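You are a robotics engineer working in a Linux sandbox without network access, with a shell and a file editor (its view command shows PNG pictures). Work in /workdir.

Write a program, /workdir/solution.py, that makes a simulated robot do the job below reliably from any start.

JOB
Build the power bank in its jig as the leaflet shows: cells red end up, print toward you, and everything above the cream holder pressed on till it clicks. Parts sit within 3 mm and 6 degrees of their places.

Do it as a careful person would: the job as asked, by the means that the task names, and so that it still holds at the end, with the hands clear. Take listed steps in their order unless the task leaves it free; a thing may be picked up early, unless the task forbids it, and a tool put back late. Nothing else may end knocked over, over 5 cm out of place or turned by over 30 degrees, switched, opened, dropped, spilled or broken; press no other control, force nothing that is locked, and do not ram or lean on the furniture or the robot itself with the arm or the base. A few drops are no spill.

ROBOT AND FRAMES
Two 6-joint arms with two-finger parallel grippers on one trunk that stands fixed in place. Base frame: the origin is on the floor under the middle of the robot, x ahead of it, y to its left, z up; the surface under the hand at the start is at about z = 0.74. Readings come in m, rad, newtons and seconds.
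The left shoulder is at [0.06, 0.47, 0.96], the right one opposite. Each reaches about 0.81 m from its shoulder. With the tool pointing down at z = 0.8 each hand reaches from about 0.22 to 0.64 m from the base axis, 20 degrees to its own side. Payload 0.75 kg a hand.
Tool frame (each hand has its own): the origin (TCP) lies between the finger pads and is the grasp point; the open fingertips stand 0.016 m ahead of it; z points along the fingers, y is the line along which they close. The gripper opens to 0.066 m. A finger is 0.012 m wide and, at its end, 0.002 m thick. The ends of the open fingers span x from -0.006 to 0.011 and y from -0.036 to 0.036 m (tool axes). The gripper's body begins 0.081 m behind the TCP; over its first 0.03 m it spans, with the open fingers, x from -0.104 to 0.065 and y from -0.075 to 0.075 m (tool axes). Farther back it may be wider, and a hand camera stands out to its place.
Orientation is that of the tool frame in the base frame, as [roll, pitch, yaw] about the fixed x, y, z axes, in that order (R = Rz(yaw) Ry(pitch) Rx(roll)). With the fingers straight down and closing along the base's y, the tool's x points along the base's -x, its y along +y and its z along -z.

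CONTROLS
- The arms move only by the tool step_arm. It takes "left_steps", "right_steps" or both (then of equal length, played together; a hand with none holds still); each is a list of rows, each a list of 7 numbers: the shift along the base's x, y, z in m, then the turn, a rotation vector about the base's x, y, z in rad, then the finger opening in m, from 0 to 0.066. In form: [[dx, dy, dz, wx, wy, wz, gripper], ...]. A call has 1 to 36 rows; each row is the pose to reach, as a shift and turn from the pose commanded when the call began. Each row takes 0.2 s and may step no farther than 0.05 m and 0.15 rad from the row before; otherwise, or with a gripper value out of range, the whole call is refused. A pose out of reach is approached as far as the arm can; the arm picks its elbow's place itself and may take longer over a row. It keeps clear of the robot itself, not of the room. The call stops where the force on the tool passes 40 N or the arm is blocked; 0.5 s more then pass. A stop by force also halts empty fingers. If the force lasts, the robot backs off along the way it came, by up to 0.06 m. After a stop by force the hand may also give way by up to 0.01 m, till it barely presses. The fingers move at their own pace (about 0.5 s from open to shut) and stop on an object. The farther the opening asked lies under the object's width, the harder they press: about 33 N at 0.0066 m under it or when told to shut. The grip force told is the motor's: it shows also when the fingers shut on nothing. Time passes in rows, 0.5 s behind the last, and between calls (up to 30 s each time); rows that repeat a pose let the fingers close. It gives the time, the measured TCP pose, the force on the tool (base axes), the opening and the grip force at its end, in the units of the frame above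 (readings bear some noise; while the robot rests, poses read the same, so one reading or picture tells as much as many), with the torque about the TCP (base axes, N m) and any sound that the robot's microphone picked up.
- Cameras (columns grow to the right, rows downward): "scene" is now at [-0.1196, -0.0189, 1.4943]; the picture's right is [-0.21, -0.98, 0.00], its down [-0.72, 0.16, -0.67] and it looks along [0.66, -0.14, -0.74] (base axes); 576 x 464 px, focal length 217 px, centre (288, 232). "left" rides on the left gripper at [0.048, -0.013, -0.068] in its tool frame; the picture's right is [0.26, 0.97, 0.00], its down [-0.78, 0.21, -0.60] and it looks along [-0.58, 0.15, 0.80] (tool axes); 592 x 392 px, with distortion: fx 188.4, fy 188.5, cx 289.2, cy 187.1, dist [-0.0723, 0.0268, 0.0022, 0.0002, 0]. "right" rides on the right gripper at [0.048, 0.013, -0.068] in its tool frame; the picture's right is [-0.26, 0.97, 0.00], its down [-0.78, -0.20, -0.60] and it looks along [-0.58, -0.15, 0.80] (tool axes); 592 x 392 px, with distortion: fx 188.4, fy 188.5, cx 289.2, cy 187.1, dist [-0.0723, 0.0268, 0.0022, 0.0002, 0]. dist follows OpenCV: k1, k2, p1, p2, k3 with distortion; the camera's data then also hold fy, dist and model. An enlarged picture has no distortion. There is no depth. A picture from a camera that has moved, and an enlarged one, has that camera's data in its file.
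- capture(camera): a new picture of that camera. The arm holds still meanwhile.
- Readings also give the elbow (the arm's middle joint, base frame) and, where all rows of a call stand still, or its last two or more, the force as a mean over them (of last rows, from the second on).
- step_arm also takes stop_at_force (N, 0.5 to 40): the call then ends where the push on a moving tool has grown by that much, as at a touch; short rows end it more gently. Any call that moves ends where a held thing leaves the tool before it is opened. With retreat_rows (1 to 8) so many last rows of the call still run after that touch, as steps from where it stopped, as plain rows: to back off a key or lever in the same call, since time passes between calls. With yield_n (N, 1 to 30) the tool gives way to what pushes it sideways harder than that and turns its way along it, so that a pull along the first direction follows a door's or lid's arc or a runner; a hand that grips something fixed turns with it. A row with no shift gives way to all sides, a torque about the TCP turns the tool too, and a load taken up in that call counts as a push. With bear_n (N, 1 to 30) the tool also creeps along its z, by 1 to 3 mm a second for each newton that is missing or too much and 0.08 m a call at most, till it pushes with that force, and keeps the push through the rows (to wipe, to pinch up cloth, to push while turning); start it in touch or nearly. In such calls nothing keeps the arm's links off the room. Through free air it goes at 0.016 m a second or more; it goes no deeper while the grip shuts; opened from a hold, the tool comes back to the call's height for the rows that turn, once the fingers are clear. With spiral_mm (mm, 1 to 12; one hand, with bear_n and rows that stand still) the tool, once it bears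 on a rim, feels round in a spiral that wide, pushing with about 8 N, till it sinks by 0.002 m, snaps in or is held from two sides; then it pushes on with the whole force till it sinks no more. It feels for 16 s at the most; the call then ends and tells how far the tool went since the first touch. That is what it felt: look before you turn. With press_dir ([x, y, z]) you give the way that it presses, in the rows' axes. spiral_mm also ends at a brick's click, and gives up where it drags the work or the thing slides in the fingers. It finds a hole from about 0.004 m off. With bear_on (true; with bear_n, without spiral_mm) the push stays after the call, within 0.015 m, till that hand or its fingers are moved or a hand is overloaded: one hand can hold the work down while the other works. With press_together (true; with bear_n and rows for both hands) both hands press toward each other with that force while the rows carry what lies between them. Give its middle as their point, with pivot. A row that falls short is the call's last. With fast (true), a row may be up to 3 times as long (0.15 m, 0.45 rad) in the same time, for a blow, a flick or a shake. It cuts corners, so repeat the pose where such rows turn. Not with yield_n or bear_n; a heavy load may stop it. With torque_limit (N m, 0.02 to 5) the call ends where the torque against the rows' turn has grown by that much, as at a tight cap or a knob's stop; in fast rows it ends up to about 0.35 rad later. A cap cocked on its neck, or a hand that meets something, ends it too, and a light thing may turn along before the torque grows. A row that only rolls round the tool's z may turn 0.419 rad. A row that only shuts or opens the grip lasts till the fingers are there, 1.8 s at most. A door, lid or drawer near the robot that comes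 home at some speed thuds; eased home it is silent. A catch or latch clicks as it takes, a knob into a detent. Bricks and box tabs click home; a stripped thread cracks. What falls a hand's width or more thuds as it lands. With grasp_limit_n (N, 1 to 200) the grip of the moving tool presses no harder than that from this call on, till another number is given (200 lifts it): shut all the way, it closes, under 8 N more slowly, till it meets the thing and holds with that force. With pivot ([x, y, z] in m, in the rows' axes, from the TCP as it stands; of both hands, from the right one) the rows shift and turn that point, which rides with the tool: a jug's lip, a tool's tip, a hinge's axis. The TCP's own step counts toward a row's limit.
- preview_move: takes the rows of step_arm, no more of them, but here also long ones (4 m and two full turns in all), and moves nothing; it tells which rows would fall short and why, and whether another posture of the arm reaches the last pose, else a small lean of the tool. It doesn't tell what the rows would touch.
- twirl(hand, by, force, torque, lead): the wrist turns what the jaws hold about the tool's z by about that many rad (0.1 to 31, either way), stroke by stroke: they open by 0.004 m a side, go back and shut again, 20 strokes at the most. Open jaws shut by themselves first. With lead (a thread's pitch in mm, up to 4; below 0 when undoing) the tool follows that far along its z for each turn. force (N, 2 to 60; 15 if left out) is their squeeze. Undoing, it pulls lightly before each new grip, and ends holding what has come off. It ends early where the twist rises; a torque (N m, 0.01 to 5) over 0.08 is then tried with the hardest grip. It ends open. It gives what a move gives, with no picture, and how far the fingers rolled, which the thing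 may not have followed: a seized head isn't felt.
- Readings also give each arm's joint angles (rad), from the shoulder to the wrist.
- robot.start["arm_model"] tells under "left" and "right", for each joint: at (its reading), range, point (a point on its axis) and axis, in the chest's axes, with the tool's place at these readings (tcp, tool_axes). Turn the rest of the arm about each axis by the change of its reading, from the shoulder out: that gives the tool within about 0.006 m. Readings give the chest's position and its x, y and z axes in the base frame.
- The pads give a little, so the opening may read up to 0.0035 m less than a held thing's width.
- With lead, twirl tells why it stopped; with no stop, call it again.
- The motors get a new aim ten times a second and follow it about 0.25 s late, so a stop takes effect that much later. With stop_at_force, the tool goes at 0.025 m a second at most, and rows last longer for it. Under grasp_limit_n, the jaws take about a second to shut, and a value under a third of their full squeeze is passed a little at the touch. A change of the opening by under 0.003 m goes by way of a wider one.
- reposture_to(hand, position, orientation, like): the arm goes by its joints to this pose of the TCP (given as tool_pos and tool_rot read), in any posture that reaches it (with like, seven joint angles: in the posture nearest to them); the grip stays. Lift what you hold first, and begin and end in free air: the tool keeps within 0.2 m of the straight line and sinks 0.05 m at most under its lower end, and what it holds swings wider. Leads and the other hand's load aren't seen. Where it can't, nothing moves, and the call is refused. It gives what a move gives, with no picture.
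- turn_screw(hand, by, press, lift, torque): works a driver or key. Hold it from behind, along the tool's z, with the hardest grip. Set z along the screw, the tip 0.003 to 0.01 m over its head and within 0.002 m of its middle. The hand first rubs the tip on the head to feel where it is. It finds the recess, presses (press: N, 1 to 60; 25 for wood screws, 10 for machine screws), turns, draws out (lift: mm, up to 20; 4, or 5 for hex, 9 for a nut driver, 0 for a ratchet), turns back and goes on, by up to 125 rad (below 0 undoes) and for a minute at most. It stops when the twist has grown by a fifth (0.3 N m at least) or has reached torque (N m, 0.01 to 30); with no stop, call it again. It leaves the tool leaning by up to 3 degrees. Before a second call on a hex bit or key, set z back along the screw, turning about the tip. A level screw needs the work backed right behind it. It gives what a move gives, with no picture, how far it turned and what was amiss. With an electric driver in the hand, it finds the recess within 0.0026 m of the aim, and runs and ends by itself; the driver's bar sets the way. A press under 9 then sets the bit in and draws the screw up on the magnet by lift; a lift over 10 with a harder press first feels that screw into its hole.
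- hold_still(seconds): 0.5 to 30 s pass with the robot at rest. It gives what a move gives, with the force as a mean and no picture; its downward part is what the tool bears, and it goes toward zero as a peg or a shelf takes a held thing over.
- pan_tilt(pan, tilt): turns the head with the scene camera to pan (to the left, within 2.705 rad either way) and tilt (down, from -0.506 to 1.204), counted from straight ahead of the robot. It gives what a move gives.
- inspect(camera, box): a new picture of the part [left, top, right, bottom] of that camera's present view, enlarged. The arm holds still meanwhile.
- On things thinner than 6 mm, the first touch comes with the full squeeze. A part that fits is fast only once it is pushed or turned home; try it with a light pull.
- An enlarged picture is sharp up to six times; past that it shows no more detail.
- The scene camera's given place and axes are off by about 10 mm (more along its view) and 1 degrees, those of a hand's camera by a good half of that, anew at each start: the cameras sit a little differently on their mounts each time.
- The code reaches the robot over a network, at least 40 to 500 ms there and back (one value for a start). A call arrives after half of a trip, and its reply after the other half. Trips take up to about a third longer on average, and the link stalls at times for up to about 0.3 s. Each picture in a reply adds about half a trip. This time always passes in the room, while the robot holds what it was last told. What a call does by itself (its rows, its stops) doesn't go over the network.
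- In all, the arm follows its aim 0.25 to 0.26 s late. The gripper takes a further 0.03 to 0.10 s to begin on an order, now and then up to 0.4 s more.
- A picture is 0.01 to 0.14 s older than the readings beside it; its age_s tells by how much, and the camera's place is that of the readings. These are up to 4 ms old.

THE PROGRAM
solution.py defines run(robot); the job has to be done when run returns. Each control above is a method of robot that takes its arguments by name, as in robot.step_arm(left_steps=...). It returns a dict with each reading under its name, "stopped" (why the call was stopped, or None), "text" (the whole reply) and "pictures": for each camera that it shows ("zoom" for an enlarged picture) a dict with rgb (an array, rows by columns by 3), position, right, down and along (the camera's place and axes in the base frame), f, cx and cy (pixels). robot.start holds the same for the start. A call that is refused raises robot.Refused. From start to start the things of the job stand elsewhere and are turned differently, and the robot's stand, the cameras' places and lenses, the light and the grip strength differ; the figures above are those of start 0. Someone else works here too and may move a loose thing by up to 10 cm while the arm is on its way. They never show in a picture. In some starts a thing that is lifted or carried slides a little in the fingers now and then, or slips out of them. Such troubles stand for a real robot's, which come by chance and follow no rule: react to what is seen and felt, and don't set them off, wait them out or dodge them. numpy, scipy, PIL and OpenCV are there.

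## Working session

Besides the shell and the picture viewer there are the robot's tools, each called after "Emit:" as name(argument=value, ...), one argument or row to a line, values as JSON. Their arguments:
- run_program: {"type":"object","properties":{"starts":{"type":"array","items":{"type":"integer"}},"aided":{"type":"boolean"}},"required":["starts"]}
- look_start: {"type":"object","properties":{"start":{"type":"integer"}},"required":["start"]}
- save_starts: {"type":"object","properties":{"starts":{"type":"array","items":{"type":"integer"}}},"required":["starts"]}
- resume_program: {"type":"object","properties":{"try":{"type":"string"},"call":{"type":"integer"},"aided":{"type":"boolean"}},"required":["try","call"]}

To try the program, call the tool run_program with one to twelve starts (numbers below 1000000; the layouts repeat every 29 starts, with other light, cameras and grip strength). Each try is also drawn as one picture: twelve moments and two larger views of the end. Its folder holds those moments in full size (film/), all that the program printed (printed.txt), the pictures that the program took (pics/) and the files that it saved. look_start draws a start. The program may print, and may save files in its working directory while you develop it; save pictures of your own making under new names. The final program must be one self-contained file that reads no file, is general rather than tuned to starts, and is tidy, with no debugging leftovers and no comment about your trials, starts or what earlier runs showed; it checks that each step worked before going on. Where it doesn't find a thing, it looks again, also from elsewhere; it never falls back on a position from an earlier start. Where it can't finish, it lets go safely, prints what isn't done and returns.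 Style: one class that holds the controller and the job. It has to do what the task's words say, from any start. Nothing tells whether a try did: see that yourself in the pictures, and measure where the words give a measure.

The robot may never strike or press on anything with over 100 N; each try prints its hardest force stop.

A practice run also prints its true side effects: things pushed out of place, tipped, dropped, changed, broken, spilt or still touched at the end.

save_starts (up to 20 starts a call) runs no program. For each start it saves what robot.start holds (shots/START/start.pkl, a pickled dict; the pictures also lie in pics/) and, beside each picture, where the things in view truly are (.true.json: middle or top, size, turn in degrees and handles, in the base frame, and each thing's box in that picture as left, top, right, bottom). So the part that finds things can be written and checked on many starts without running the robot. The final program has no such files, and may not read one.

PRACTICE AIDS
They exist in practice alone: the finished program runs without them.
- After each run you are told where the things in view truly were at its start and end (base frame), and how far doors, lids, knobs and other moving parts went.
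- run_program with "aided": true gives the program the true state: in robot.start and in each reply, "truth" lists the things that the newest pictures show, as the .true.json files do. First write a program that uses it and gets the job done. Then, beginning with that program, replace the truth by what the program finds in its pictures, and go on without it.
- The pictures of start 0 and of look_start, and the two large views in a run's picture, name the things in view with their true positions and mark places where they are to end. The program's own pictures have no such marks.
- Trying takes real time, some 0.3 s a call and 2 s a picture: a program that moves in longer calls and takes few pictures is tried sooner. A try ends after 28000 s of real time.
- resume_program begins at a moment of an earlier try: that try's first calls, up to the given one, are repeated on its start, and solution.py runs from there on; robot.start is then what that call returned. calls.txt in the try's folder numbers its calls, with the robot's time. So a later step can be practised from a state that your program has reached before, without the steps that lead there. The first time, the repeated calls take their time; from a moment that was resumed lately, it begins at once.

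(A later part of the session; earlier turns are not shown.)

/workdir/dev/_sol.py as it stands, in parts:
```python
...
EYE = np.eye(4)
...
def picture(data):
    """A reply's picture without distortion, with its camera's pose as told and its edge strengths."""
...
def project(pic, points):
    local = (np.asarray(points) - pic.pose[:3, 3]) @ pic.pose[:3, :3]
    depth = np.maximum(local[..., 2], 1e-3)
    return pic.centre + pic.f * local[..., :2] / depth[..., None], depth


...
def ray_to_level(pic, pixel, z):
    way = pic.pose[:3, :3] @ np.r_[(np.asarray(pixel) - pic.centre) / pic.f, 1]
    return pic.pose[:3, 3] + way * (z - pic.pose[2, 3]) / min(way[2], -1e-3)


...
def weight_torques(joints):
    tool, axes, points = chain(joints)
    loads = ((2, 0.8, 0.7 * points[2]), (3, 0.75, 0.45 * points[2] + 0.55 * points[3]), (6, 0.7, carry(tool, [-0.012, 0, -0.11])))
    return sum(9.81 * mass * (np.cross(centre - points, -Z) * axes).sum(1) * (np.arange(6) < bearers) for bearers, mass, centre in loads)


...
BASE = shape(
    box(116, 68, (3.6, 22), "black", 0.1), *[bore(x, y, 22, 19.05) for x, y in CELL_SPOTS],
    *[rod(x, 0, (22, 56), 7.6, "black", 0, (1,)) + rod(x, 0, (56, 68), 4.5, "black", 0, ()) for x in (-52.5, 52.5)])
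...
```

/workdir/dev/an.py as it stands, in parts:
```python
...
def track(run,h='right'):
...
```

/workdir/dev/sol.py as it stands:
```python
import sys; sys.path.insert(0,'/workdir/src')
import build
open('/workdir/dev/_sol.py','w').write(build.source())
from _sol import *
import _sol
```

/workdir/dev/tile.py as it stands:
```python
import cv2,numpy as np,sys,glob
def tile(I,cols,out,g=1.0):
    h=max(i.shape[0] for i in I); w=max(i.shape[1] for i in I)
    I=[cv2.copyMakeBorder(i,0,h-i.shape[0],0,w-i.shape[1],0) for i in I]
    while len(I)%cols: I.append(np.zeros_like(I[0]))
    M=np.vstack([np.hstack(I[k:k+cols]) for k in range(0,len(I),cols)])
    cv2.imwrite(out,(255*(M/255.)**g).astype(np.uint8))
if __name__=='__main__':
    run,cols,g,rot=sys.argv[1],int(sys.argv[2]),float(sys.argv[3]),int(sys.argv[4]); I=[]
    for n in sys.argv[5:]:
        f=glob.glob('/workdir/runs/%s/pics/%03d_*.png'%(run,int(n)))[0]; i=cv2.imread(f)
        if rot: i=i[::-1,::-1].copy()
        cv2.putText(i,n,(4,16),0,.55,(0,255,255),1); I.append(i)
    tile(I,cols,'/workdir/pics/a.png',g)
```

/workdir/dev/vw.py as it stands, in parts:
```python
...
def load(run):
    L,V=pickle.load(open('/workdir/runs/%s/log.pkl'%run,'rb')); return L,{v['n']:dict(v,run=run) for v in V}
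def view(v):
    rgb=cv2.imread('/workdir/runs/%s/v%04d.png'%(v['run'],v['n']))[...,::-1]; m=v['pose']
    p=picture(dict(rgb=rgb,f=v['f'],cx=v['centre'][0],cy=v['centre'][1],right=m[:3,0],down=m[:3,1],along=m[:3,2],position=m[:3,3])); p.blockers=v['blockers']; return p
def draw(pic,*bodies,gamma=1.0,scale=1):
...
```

Emit:
resume_program(
  try="010_start0",
  call=46,
)

```text
start 0: the program ran to its end; ended at 145 s after 66 calls; force stops 0; side effects: bank cell is still touched; picture: runs/018_start0/film.png
truly, at the start (base frame, m): teal battery cell middle [0.448, 0.295, 0.78], turned 90.0 degrees; teal battery cell middle [0.448, 0.243, 0.78], turned 130.0 degrees; teal battery cell middle [0.448, 0.191, 0.78], turned 170.0 degrees; teal battery cell middle [0.374, 0.163, 0.772], turned 9.0 degrees; teal battery cell middle [0.546, 0.315, 0.78], turned -15.0 degrees; teal battery cell middle [0.513, 0.243, 0.78], turned -70.0 degrees; teal battery cell middle [0.513, 0.191, 0.78], turned -30.0 degrees; teal battery cell middle [0.513, 0.139, 0.78], turned 10.0 degrees; cream cell holder middle [0.653, 0.305, 0.762], turned 123.0 degrees; red contact rail middle [0.599, 0.088, 0.76], turned -146.0 degrees; red contact rail middle [0.41, 0.046, 0.754], turned 97.0 degrees; green charge board middle [0.5, 0.022, 0.76], turned -90.0 degrees; white charge display middle [0.501, -0.138, 0.756], turned 88.0 degrees; grey case shell middle [0.594, -0.244, 0.792], turned 44.0 degrees; black case lid middle [0.376, -0.318, 0.755], turned 83.0 degrees; orange button cap middle [0.453, -0.2, 0.755], turned -141.0 degrees
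truly, at the end (base frame, m): teal battery cell middle [0.448, 0.295, 0.78], turned 90.0 degrees; teal battery cell middle [0.448, 0.243, 0.78], turned 130.0 degrees; teal battery cell middle [0.448, 0.191, 0.78], turned 170.0 degrees; teal battery cell middle [0.645, -0.025, 0.784], turned 10.0 degrees; teal battery cell middle [0.546, 0.315, 0.78], turned -15.0 degrees; teal battery cell middle [0.513, 0.243, 0.78], turned -70.0 degrees; teal battery cell middle [0.513, 0.191, 0.78], turned -30.0 degrees; teal battery cell middle [0.289, -0.005, 0.8], turned -26.0 degrees; cream cell holder middle [0.653, 0.305, 0.762], turned 123.0 degrees; red contact rail middle [0.599, 0.088, 0.76], turned -146.0 degrees; red contact rail middle [0.41, 0.046, 0.754], turned 97.0 degrees; green charge board middle [0.5, 0.022, 0.76], turned -90.0 degrees; white charge display middle [0.501, -0.138, 0.756], turned 88.0 degrees; grey case shell middle [0.594, -0.244, 0.792], turned 44.0 degrees; black case lid middle [0.376, -0.318, 0.755], turned 83.0 degrees; orange button cap middle [0.453, -0.2, 0.755], turned -141.0 degrees
sd [0.2 0.1 0.6] [ 3.  3. 50.]
   52 near 0.75/176 [0.2 0.  1. ] [  1.   3. -36.] sd [0.1 0.1 0.3] [ 2.  2. 28.]
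   55 at  [ 0.2  0.9 -0.2] [ 1. -1. -0.] 
   opening 17.1 for 18.0
   58 in hand 0.82/68 [ 0.3 -1.1  0.1] [ 29. -27.   2.] sd [0.2 0.2 0.5] [ 4.  4. 33.]
  move right seat 1.8
REFUSED reposture_to it found no way there; nothing moved
REFUSED reposture_to it found no way there; nothing moved
REFUSED reposture_to it found no way there; nothing moved
   68 stack right 0.75/24 [ 1.  -0.4 -0.4] [-0.  1. -4.] sd [0.2 0.2 0.7] [5. 5. 4.]
   69 stack left 0.89/378 [-1.   1.5  0.1] [-1. -0.  2.] sd [0.6 0.5 0.5] [2. 2. 2.]
   69 held 0.47/138 [ 1.   0.7 -0.4] [  6. -28.   5.] sd [0.2 0.1 0.3] [ 2.  3. 28.]
   71 stack right 0.72/22 [-0.1  0.  -0.2] [-0.  0. -3.] sd [0.3 0.3 0.9] [5. 5. 4.]
   72 stack left 0.86/353 [-0.  -0.2 -0.1] [-0.  0.  0.] sd [0.6 0.5 0.5] [3. 2. 2.]
   72 held 0.53/134 [1.  0.  0.5] [  3. -20.   5.] sd [0.1 0.1 0.2] [ 2.  2. 18.]
   peck 0 [0. 0.] 0.6 [ 0.  -0.1 21.1] [-2.2  3.  20. ] [15.  9. -4.] [2.0, 3.2, 6.5] 
   peck 1 [0. 0.] 0.6 [-0.  -0.1 20.9] [-2.2  3.  20.5] [14. 10.  2.] [3.4, 1.9, 5.5] 
   peck 2 [0. 0.] 0.8 [-0.3 -0.3 20.8] [-2.7  2.8 20.1] [13. 14.  4.] [5.1, 3.2, 5.3] 
   peck 3 [0. 0.] 3.1 [ 1.8 -0.2 21.5] [ 0.1  0.9 13.9] [ 2. -0.  2.] [-0.7, -1.8, 2.1] 
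   sunk [-1.2  2.6  2.9] [8. 5. 2.] [-9.0, -5.4, 4.8] 
   92 stack right 0.69/41 [-0.3 -0.4  0.5] [-2.  0. -2.] sd [0.2 0.2 0.6] [3. 4. 4.]
   93 stack left 0.85/346 [-0.4 -0.5 -0.6] [ 0.  1. -0.] sd [0.6 0.5 0.5] [3. 2. 2.]
   93 seated 0.74/138 [-0.1 -0.6  0.3] [-8. -7.  2.] sd [0.3 0.2 0.1] [ 3.  5. 29.]
checkpoint 93  real 100 s
cell 1
  pick left 4.4 [ 2.51   0.672 55.5  ] 0.018000000000000002
   98 far 0.73/70 [ 0.  -3.2  0.2] [-2.  2. -1.] sd [0.3 0.8 0.1] [ 9.  5. 79.]
   100 near 0.73/102 [-0.4  1.7 -0.2] [ 3. -2. 17.] sd [0.2 0.6 0.1] [ 8.  4. 74.]
   102 at  [0.4 0.4 0.8] [ 3. -1. -3.] 
   opening 16.7 for 18.0
   105 in hand 0.93/42 [-2.1  0.7  0.3] [  4. -21.  10.] sd [0.1 0.2 0.1] [12.  7. 39.]
  move left rest 4.3
REFUSED reposture_to it found no way there; nothing moved
REFUSED reposture_to it found no way there; nothing moved
REFUSED reposture_to it found no way there; nothing moved
REFUSED step_arm row 1 steps farther than a row can; nothing moved
EXC Refused('row 1 steps farther than a row can; nothing moved') _answer:53 <- call:67 <- f:1395 <- call:707 <- play:738 <- follow:776 <- glide:794 <- set_down:1189
calls 112 pics 12 real 126 s cpu 8
```

```bash
cd /workdir/dev; export OMP_NUM_THREADS=1; cat > q.py <<'E'
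from an import *
L,V=pickle.load(open('../runs/018_start0/log.pkl','rb'))
np.set_printoptions(linewidth=220,suppress=True,precision=2)
for e in L:
    if e['call']=='reposture_to': h=e['kw']['hand']; print(e['n'],h,np.array(e['kw']['position']),np.array(e['kw']['like']),'REF' if 'refused' in e else (np.array(e[h+'_joint angles']),np.array(e[h+'_tool_pos'])))
    elif 'refused' in e: print(e['n'],np.array(list(e['kw'].values())[0]))
    elif e['n']in(57,104): print(e['n'],e['right_joint angles'],e['right_tool_pos'],e['left_joint angles'],e['left_tool_pos'])
np.set_printoptions(precision=1)
O=[o for o in track('018_start0') if 68<o.n<92]; q0=O[0].q; print(q0, weight_torques(q0))
for o in O:
    print(o.n,'%.1f'%o.t,0 if o.rows is None else len(o.rows),'c',(o.c-q0)*1e3,'q',(o.q-q0)*1e3,'c-q',(o.c-o.q)*1e3,'tau',o.tau.round(1))
E
python3 q.py
```

```text
48 right [ 0.53 -0.26  1.06] [ 0.55  0.21  0.    1.42 -0.37  1.03 -1.09] (array([ 0.55,  0.21,  0.  ,  1.44, -0.37,  1.04, -1.09]), array([ 0.53, -0.26,  1.05]))
49 right [0.34 0.15 0.85] [ 1.24  0.87  0.    1.11 -0.75  0.47 -2.19] (array([ 1.25,  0.88,  0.  ,  1.13, -0.75,  0.48, -2.17]), array([0.33, 0.15, 0.84]))
57 [1.227, 0.977, 0.0, 0.918, -0.651, 0.574, -2.288] [0.357, 0.1649, 0.8482] [0.154, -0.459, 0.0, 1.749, -0.003, 1.597, 0.007] [0.316, 0.4315, 1.1453]
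59 right [0.36 0.17 0.95] [ 1.23  0.82  0.    0.94 -0.65  0.57 -2.29] (array([ 1.23,  0.86,  0.  ,  0.94, -0.65,  0.58, -2.29]), array([0.36, 0.17, 0.92]))
60 right [ 0.64 -0.02  0.94] [0.64 0.9  0.   0.82 0.13 0.47 2.89] REF
61 right [0.51 0.09 0.93] [ 0.93  0.87  0.    0.87 -0.26  0.52  0.3 ] REF
62 right [0.44 0.14 0.93] [ 1.08  0.86  0.    0.9  -0.45  0.54 -0.99] (array([ 1.08,  0.9 ,  0.  ,  0.91, -0.45,  0.54, -1.  ]), array([0.43, 0.13, 0.9 ]))
63 right [0.51 0.09 0.95] [ 0.93  0.85  0.    0.87 -0.26  0.52  0.3 ] (array([ 0.94,  0.89,  0.  ,  0.88, -0.26,  0.52,  0.3 ]), array([0.5 , 0.09, 0.91]))
64 right [ 0.64 -0.02  0.94] [0.64 0.9  0.   0.82 0.13 0.47 2.89] REF
65 right [0.58 0.04 0.94] [ 0.79  0.89  0.    0.84 -0.07  0.49  1.59] (array([ 0.79,  0.93,  0.  ,  0.84, -0.07,  0.51,  1.59]), array([0.57, 0.04, 0.9 ]))
66 right [ 0.64 -0.02  0.96] [0.64 0.88 0.   0.82 0.13 0.47 2.89] (array([0.65, 0.93, 0.  , 0.82, 0.13, 0.48, 2.87]), array([ 0.64, -0.02,  0.92]))
67 right [ 0.64 -0.02  0.87] [0.65 1.02 0.   0.79 0.12 0.47 2.89] (array([0.65, 1.03, 0.  , 0.81, 0.12, 0.47, 2.88]), array([ 0.63, -0.03,  0.85]))
94 right [ 0.54 -0.33  1.14] [0.24 0.02 0.   1.44 0.15 0.95 1.36] (array([0.24, 0.05, 0.  , 1.44, 0.15, 0.95, 1.36]), array([ 0.54, -0.33,  1.13]))
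95 right [ 0.32 -0.51  1.15] [-0.15 -0.46  0.    1.75 -0.    1.6  -0.  ] (array([-0.15, -0.45,  0.  ,  1.75,  0.  ,  1.6 ,  0.01]), array([ 0.32, -0.51,  1.14]))
97 left [0.48 0.12 0.85] [ 1.01  0.73  0.    1.59 -1.41  1.04  2.22] (array([ 1.01,  0.74,  0.  ,  1.6 , -1.39,  1.04,  2.2 ]), array([0.48, 0.13, 0.84]))
104 [-0.152, -0.447, 0.0, 1.751, 0.0, 1.604, 0.003] [0.3169, -0.5092, 1.1409] [0.944, 0.731, 0.0, 1.541, -1.379, 1.018, 2.121] [0.5079, 0.1365, 0.8575]
106 left [ 0.22 -0.02  0.85] [ 1.55  0.59  0.    1.89 -1.68  0.86  2.39] REF
107 left [0.38 0.03 0.86] [ 1.25  0.64  0.    1.71 -1.53  0.94  2.26] (array([ 1.25,  0.68,  0.  ,  1.71, -1.52,  0.94,  2.25]), array([0.37, 0.03, 0.85]))
108 left [ 0.22 -0.02  0.85] [ 1.55  0.59  0.    1.89 -1.68  0.86  2.39] REF
109 left [ 0.3  -0.    0.86] [ 1.4   0.62  0.    1.8  -1.61  0.9   2.32] (array([ 1.41,  0.65,  0.  ,  1.8 , -1.59,  0.9 ,  2.32]), array([ 0.3 , -0.  ,  0.84]))
110 left [ 0.22 -0.02  0.85] [ 1.55  0.59  0.    1.89 -1.68  0.86  2.39] REF
112 [[ 0.06  0.02 -0.01  0.02 -0.02  0.16  0.  ]
 [ 0.06  0.02 -0.01  0.02 -0.02  0.15  0.  ]
 [ 0.05  0.01 -0.01  0.02 -0.02  0.13  0.  ]
 [ 0.04  0.01 -0.01  0.02 -0.01  0.11  0.  ]
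 [ 0.04  0.01 -0.02  0.02 -0.01  0.09  0.  ]
 [ 0.03  0.01 -0.02  0.02 -0.01  0.07  0.  ]
 [ 0.02  0.01 -0.02  0.02 -0.01  0.05  0.  ]
 [ 0.01  0.01 -0.02  0.02 -0.    0.03  0.  ]
 [ 0.01  0.   -0.03  0.02 -0.    0.02  0.  ]
 [-0.    0.   -0.03  0.02  0.   -0.    0.  ]]
[0.6 1.  0.8 0.2 0.4 2.9] [ 0.   9.2  3.5 -0.   0.4  0. ]
70 100.8 5 c [ -6.  -12.7  -3.3   8.5  -6.7  -7.7] q [0. 0. 0. 0. 0. 0.] c-q [ -6.  -12.7  -3.3   8.5  -6.7  -7.7] tau [ 0.2 -1.7 -1.2  0.1 -0.4  0. ]
73 102.0 2 c [ -6.9  -8.3 -17.1  12.4 -13.2   8.7] q [-1.7  5.2 -0.8  8.2 -6.2  0.1] c-q [ -5.2 -13.5 -16.3   4.3  -7.    8.5] tau [ 0.8  0.4  2.4 -0.2  1.7 -0.2]
74 103.0 2 c [ -7.8  -8.5 -17.2  17.5 -15.1   7.6] q [-2.1  5.5 -0.9 10.1 -8.3  0.1] c-q [ -5.7 -14.  -16.3   7.5  -6.8   7.5] tau [ 0.6  0.1  1.9 -0.2  1.5 -0.2]
75 104.7 6 c [-10.7   3.2  10.4  53.4 -44.7 -34.4] q [ -3.9   9.2   9.7  39.9 -45.5 -21. ] c-q [ -6.9  -5.9   0.6  13.5   0.8 -13.4] tau [ 1.  -5.  -3.4  0.3 -1.2  0.1]
76 105.7 2 c [-10.7   6.3 -41.4  25.4  -5.8  -4. ] q [ -5.7  16.3 -18.9  18.9  -5.   -3. ] c-q [ -5.1 -10.  -22.5   6.4  -0.9  -1. ] tau [ 0.3  1.3  3.1 -0.1  1.9 -0. ]
77 106.7 2 c [ -1.9 -31.5 -12.5  24.7  -1.1   3. ] q [-5.6  9.3 -9.  25.9  0.6 -2. ] c-q [  3.7 -40.8  -3.5  -1.3  -1.7   5. ] tau [-0.5  0.4 -2.2 -0.1 -1.8 -0.1]
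78 108.4 6 c [ -1.7   0.1  10.9  52.4 -44.3 -34.4] q [ -5.8   9.2   7.9  53.9 -41.4 -38.1] c-q [ 4.1 -9.   3.  -1.5 -2.9  3.7] tau [-0.5 -4.4 -3.2  0.1 -1.3  0. ]
79 109.4 2 c [ -1.3   6.1 -41.1  25.5  -5.8  -4.2] q [ -5.   17.8 -20.3  31.1  -6.4 -12. ] c-q [  3.7 -11.6 -20.7  -5.5   0.6   7.8] tau [-0.2  0.   2.1 -0.2  1.4 -0.1]
80 110.3 2 c [-10.4 -30.3 -12.8  27.7  -0.8  -3.9] q [-5.5 11.3 -9.7 27.  -6.7 -4.9] c-q [ -4.9 -41.6  -3.1   0.7   5.9   1. ] tau [-0.7  1.4 -1.6 -0.1 -1.5 -0.1]
81 111.3 2 c [-10.1 -34.8  -7.   23.9  -5.2  -9.8] q [-5.2  9.4 -8.1 20.1 -1.4 -4.9] c-q [ -4.8 -44.2   1.1   3.8  -3.8  -4.9] tau [-0.4  0.6 -1.9  0.1 -1.5  0. ]
82 112.3 2 c [ -1.7 -36.   -7.2  25.4  -8.5   0.1] q [-5.2  9.3 -8.6 27.2  0.2 -4.8] c-q [  3.5 -45.3   1.3  -1.8  -8.7   4.9] tau [-0.6  0.8 -1.5 -0.  -1.3 -0. ]
83 114.2 6 c [ -1.9   0.1  12.7  51.5 -45.  -34.5] q [ -6.8   9.8   9.4  69.  -43.9 -51. ] c-q [  4.9  -9.6   3.3 -17.5  -1.1  16.6] tau [-0.4 -4.5 -3.6  0.2 -1.5  0. ]
84 115.1 2 c [ -0.8   6.9 -42.7  24.5  -4.6  -1.5] q [ -6.3  18.3 -22.   24.1  -4.2  -5. ] c-q [  5.4 -11.3 -20.7   0.4  -0.4   3.5] tau [-0.3 -0.2  2.  -0.1  1.4 -0. ]
85 116.2 2 c [ -1.8 -31.8 -13.4  24.6   1.8  -1.5] q [-6.7  8.8 -5.  27.2 -5.  -9.9] c-q [  4.9 -40.6  -8.4  -2.6   6.8   8.4] tau [-1.   0.5 -1.8 -0.1 -1.5 -0. ]
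86 117.2 2 c [ -1.  -36.   -6.1  30.8   1.6  -1.1] q [-7.2  6.5 -6.  22.1 10.4  2.1] c-q [  6.1 -42.5  -0.1   8.8  -8.8  -3.3] tau [-0.9  2.   1.  -0.2  0.1 -0. ]
87 118.1 2 c [  0.2  -8.4 -24.4  20.2  -4.3  -3.9] q [-6.4  6.4 -8.7 17.2  8.9 -1.9] c-q [  6.6 -14.8 -15.7   3.  -13.1  -2.1] tau [ 0.5 -0.5  1.5 -0.   1.3 -0. ]
88 119.9 6 c [  0.5   2.5   9.7  51.6 -45.9 -35. ] q [ -6.7  16.3   7.6  50.  -32.7 -35. ] c-q [  7.2 -13.8   2.1   1.6 -13.3   0. ] tau [-0.8 -1.2 -0.5 -0.1 -0.1  0. ]
89 122.5 10 c [ -0.   31.4  -7.2  68.5 -68.2 -52.7] q [ -6.8  40.9   1.1  67.9 -57.4 -54.1] c-q [  6.8  -9.5  -8.2   0.6 -10.7   1.3] tau [ 0.9 -1.8  0.5  0.1  0.9  0.1]
90 123.8 1 c [ -0.   31.4  -7.2  68.5 -68.2 -52.7] q [ -5.   43.8   0.8  52.2 -62.3 -43.8] c-q [  5.  -12.4  -7.9  16.3  -5.8  -8.9] tau [-0.2 -1.2  0.1 -0.   0.3 -0. ]
91 125.4 5 c [ -14.5 -129.4  200.4  123.4 -133.3 -121.7] q [  -9.5  -89.5  204.6  125.  -127.7 -122.1] c-q [ -5.  -40.   -4.2  -1.6  -5.6   0.4] tau [-0.   1.  -1.9  0.1 -1.2  0.1]
```

```bash
cd /workdir/dev; export OMP_NUM_THREADS=1; cat > q.py <<'E'
from vw import *
L,V=load('018_start0')
tile([draw(view(V[n]),(BASE,EYE),gamma=.7) for n in (58,68,69,71,72,93)],3,'/workdir/pics/a.png')
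E
python3 q.py
```

```text
(no output)
```

View /workdir/pics/a.png

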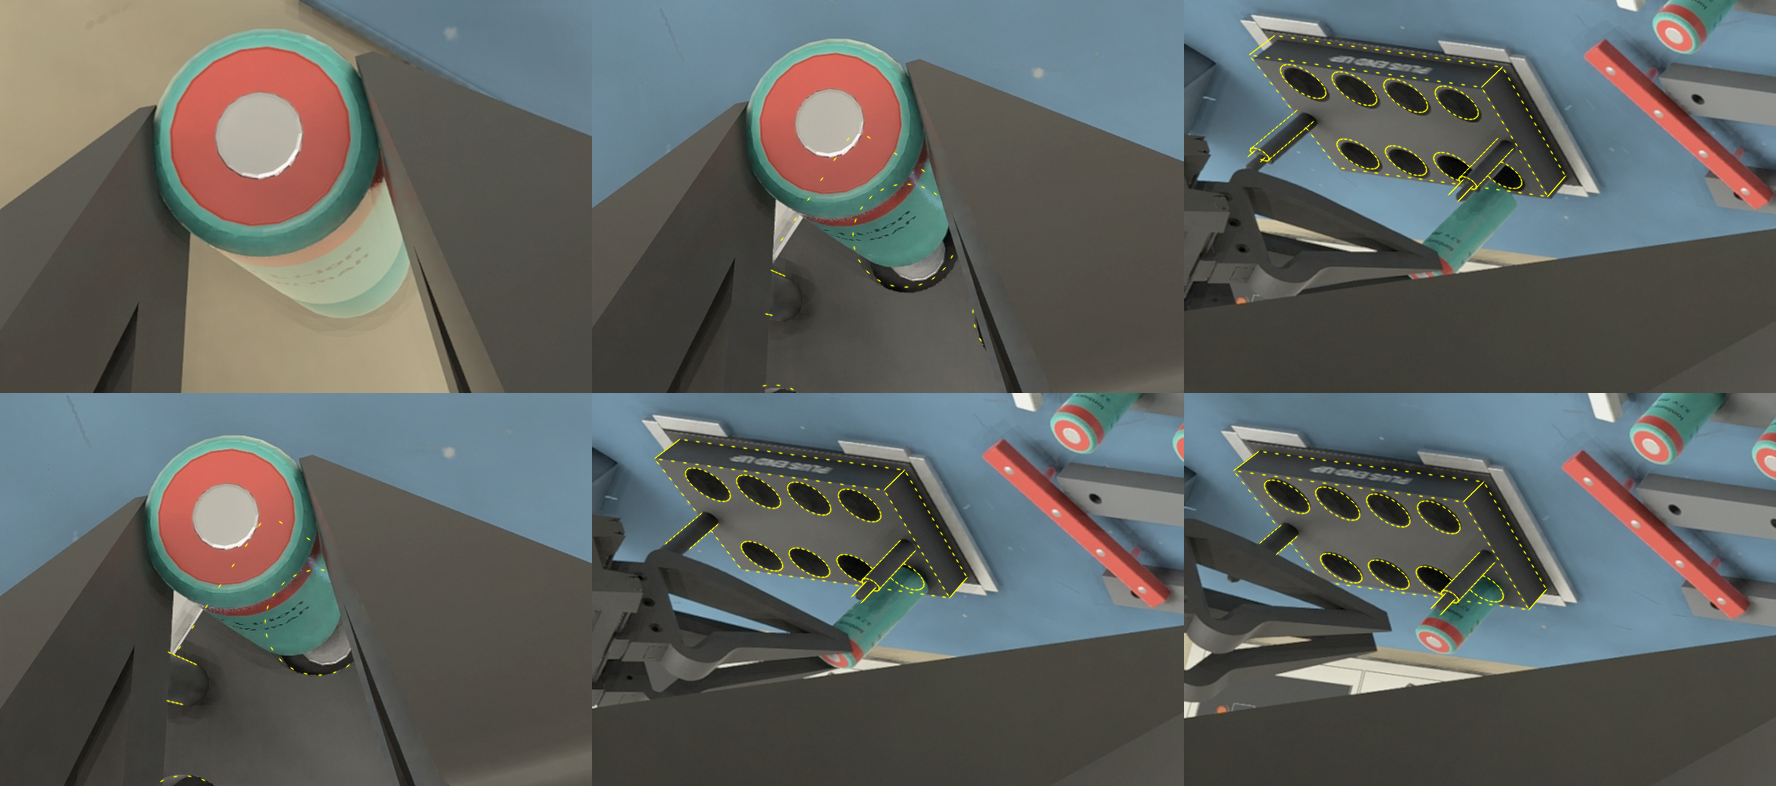

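View /workdir/runs/018_start0/film.png

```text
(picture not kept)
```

```bash
cd /workdir/dev; export OMP_NUM_THREADS=1; cat > q.py <<'E'
from vw import *
I=[]
for st in (0,9,4):
  S=pickle.load(open('/workdir/shots/%d/start.pkl'%st,'rb'))
  for cam in ('scene','left','right'):
    p=picture(S['pictures'][cam]); im=np.ascontiguousarray(p.rgb[...,::-1])
    for x,z,c in ((.15,.833,(0,255,255)),(.2,.833,(255,0,255)),(.2,.74,(0,255,0)),(.25,.74,(255,255,0)),(.3,.74,(0,0,255))):
        px,d=project(p,np.array([(x,y,z) for y in np.arange(-.6,.61,.05)]))
        for q,dd in zip(px,d):
            if dd>.02 and abs(q).max()<1e4: cv2.circle(im,tuple(q.round().astype(int)),1,c,-1)
    I.append(im)
tile(I,3,'/workdir/pics/a.png')
E
python3 q.py
```

```text
(no output)
```

View /workdir/pics/a.png

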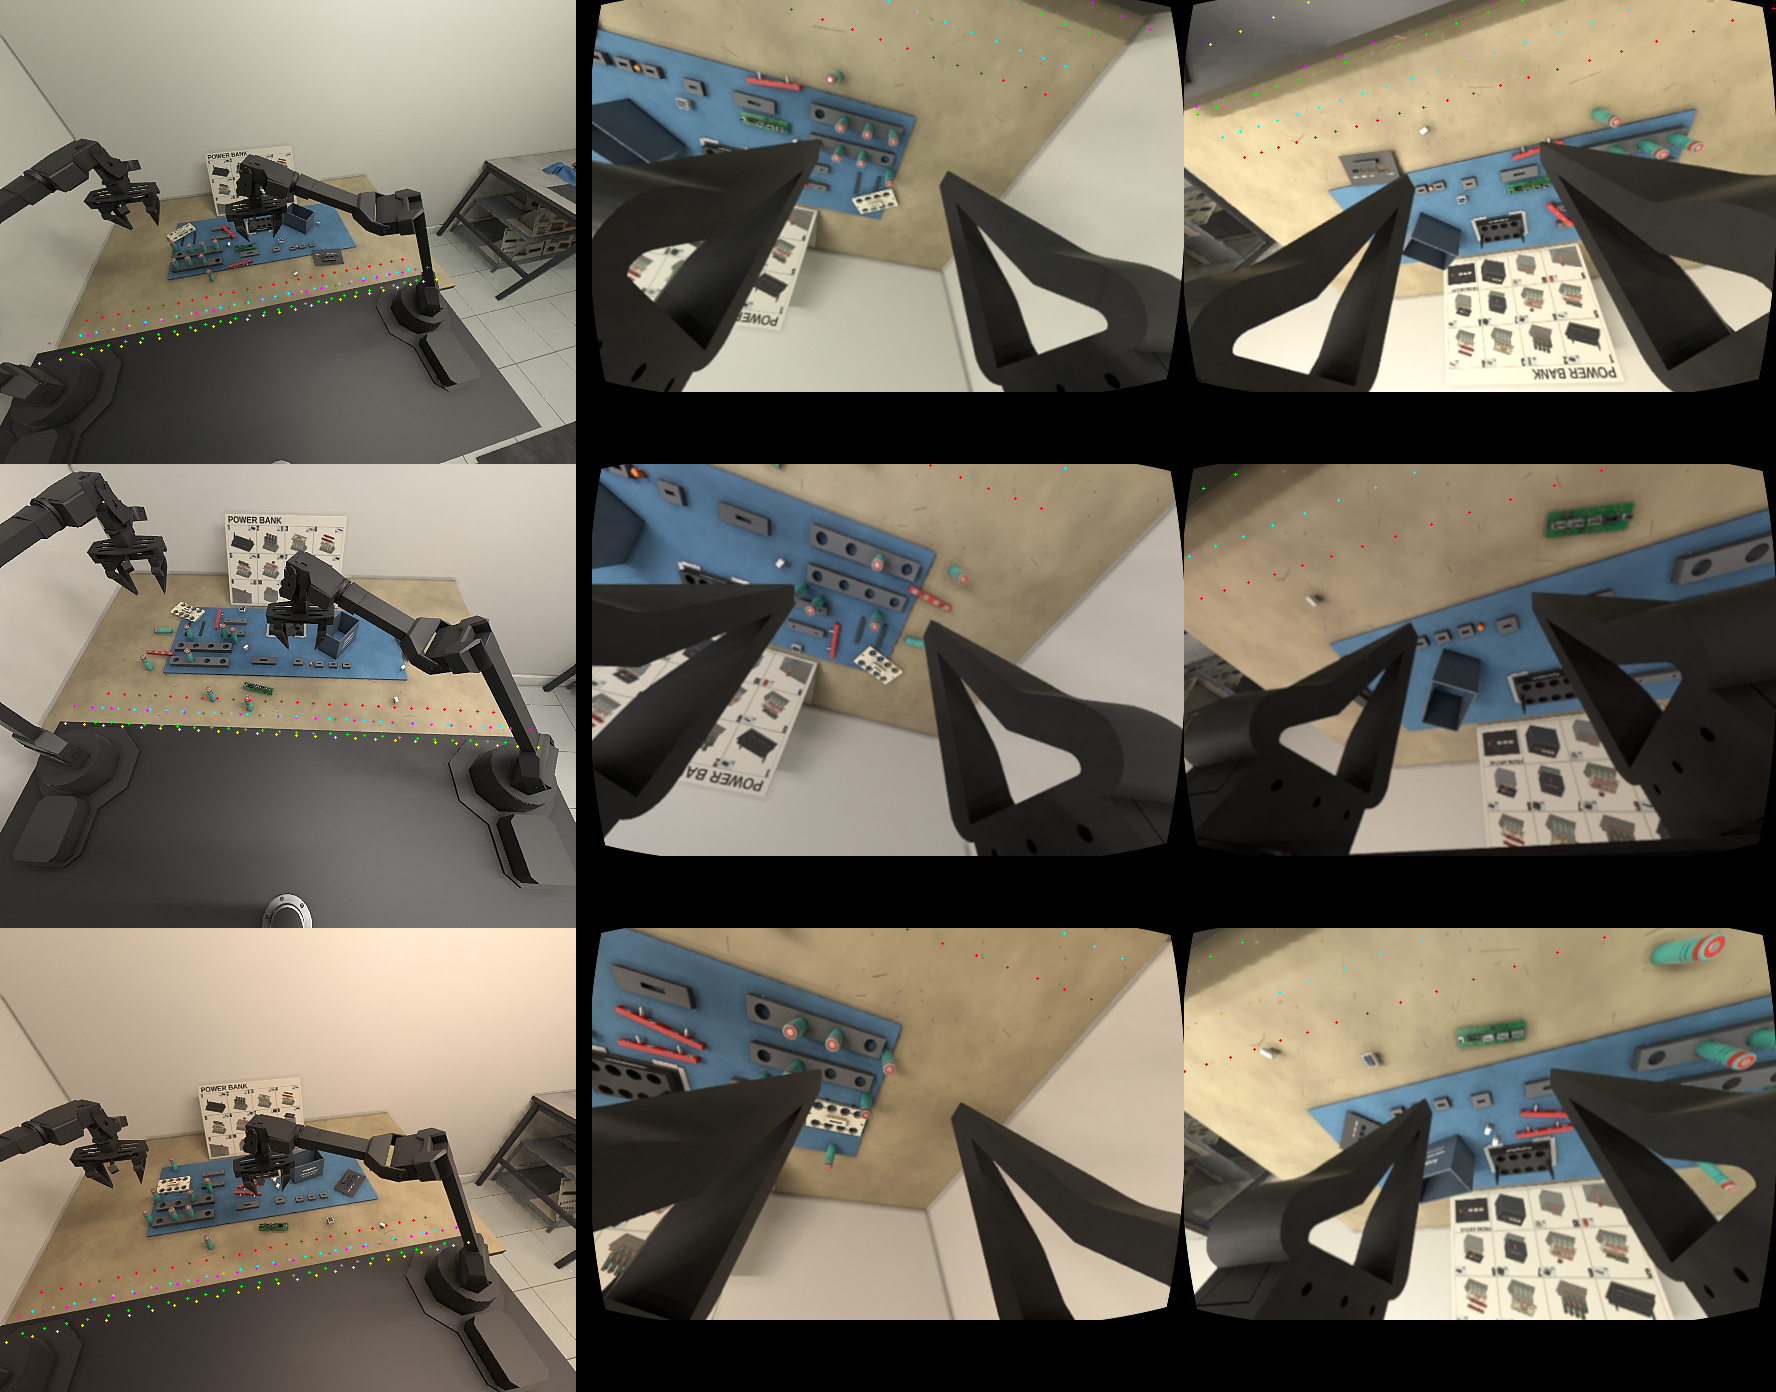

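```bash
cd /workdir/dev; export OMP_NUM_THREADS=1; cat > q.py <<'E'
from vw import *
for st,pts,plat in ((0,[(110,232),(50,335),(368,176),(452,288)],[(40,353),(370,290)]),(9,[(108,116),(50,255),(455,114),(545,262)],[(140,260),(450,273)]),(4,[(100,260),(15,380),(388,184),(505,322)],[(20,392),(400,322)])):
  S=pickle.load(open('/workdir/shots/%d/start.pkl'%st,'rb')); p=picture(S['pictures']['scene'])
  print(st,[ray_to_level(p,q,.74)[:2] for q in pts],[ray_to_level(p,q,.833)[:2] for q in plat])
I=[cv2.resize(cv2.imread('/workdir/shots/%d/pics/000_scene.png'%s),None,fx=.62,fy=.62,interpolation=cv2.INTER_AREA) for s in range(19)]
tile(I,5,'/workdir/pics/a.png')
E
python3 q.py
```

```text
0 [array([0.73, 0.65]), array([0.27, 0.7 ]), array([ 0.91, -0.75]), array([ 0.14, -0.71])] [array([0.18, 0.61]), array([ 0.16, -0.36])]
9 [array([0.86, 0.83]), array([0.2 , 0.74]), array([ 0.95, -0.65]), array([ 0.26, -0.74])] [array([0.16, 0.4 ]), array([ 0.17, -0.39])]
4 [array([0.68, 0.56]), array([0.27, 0.65]), array([ 0.95, -0.8 ]), array([ 0.14, -0.77])] [array([0.19, 0.54]), array([ 0.17, -0.4 ])]
```

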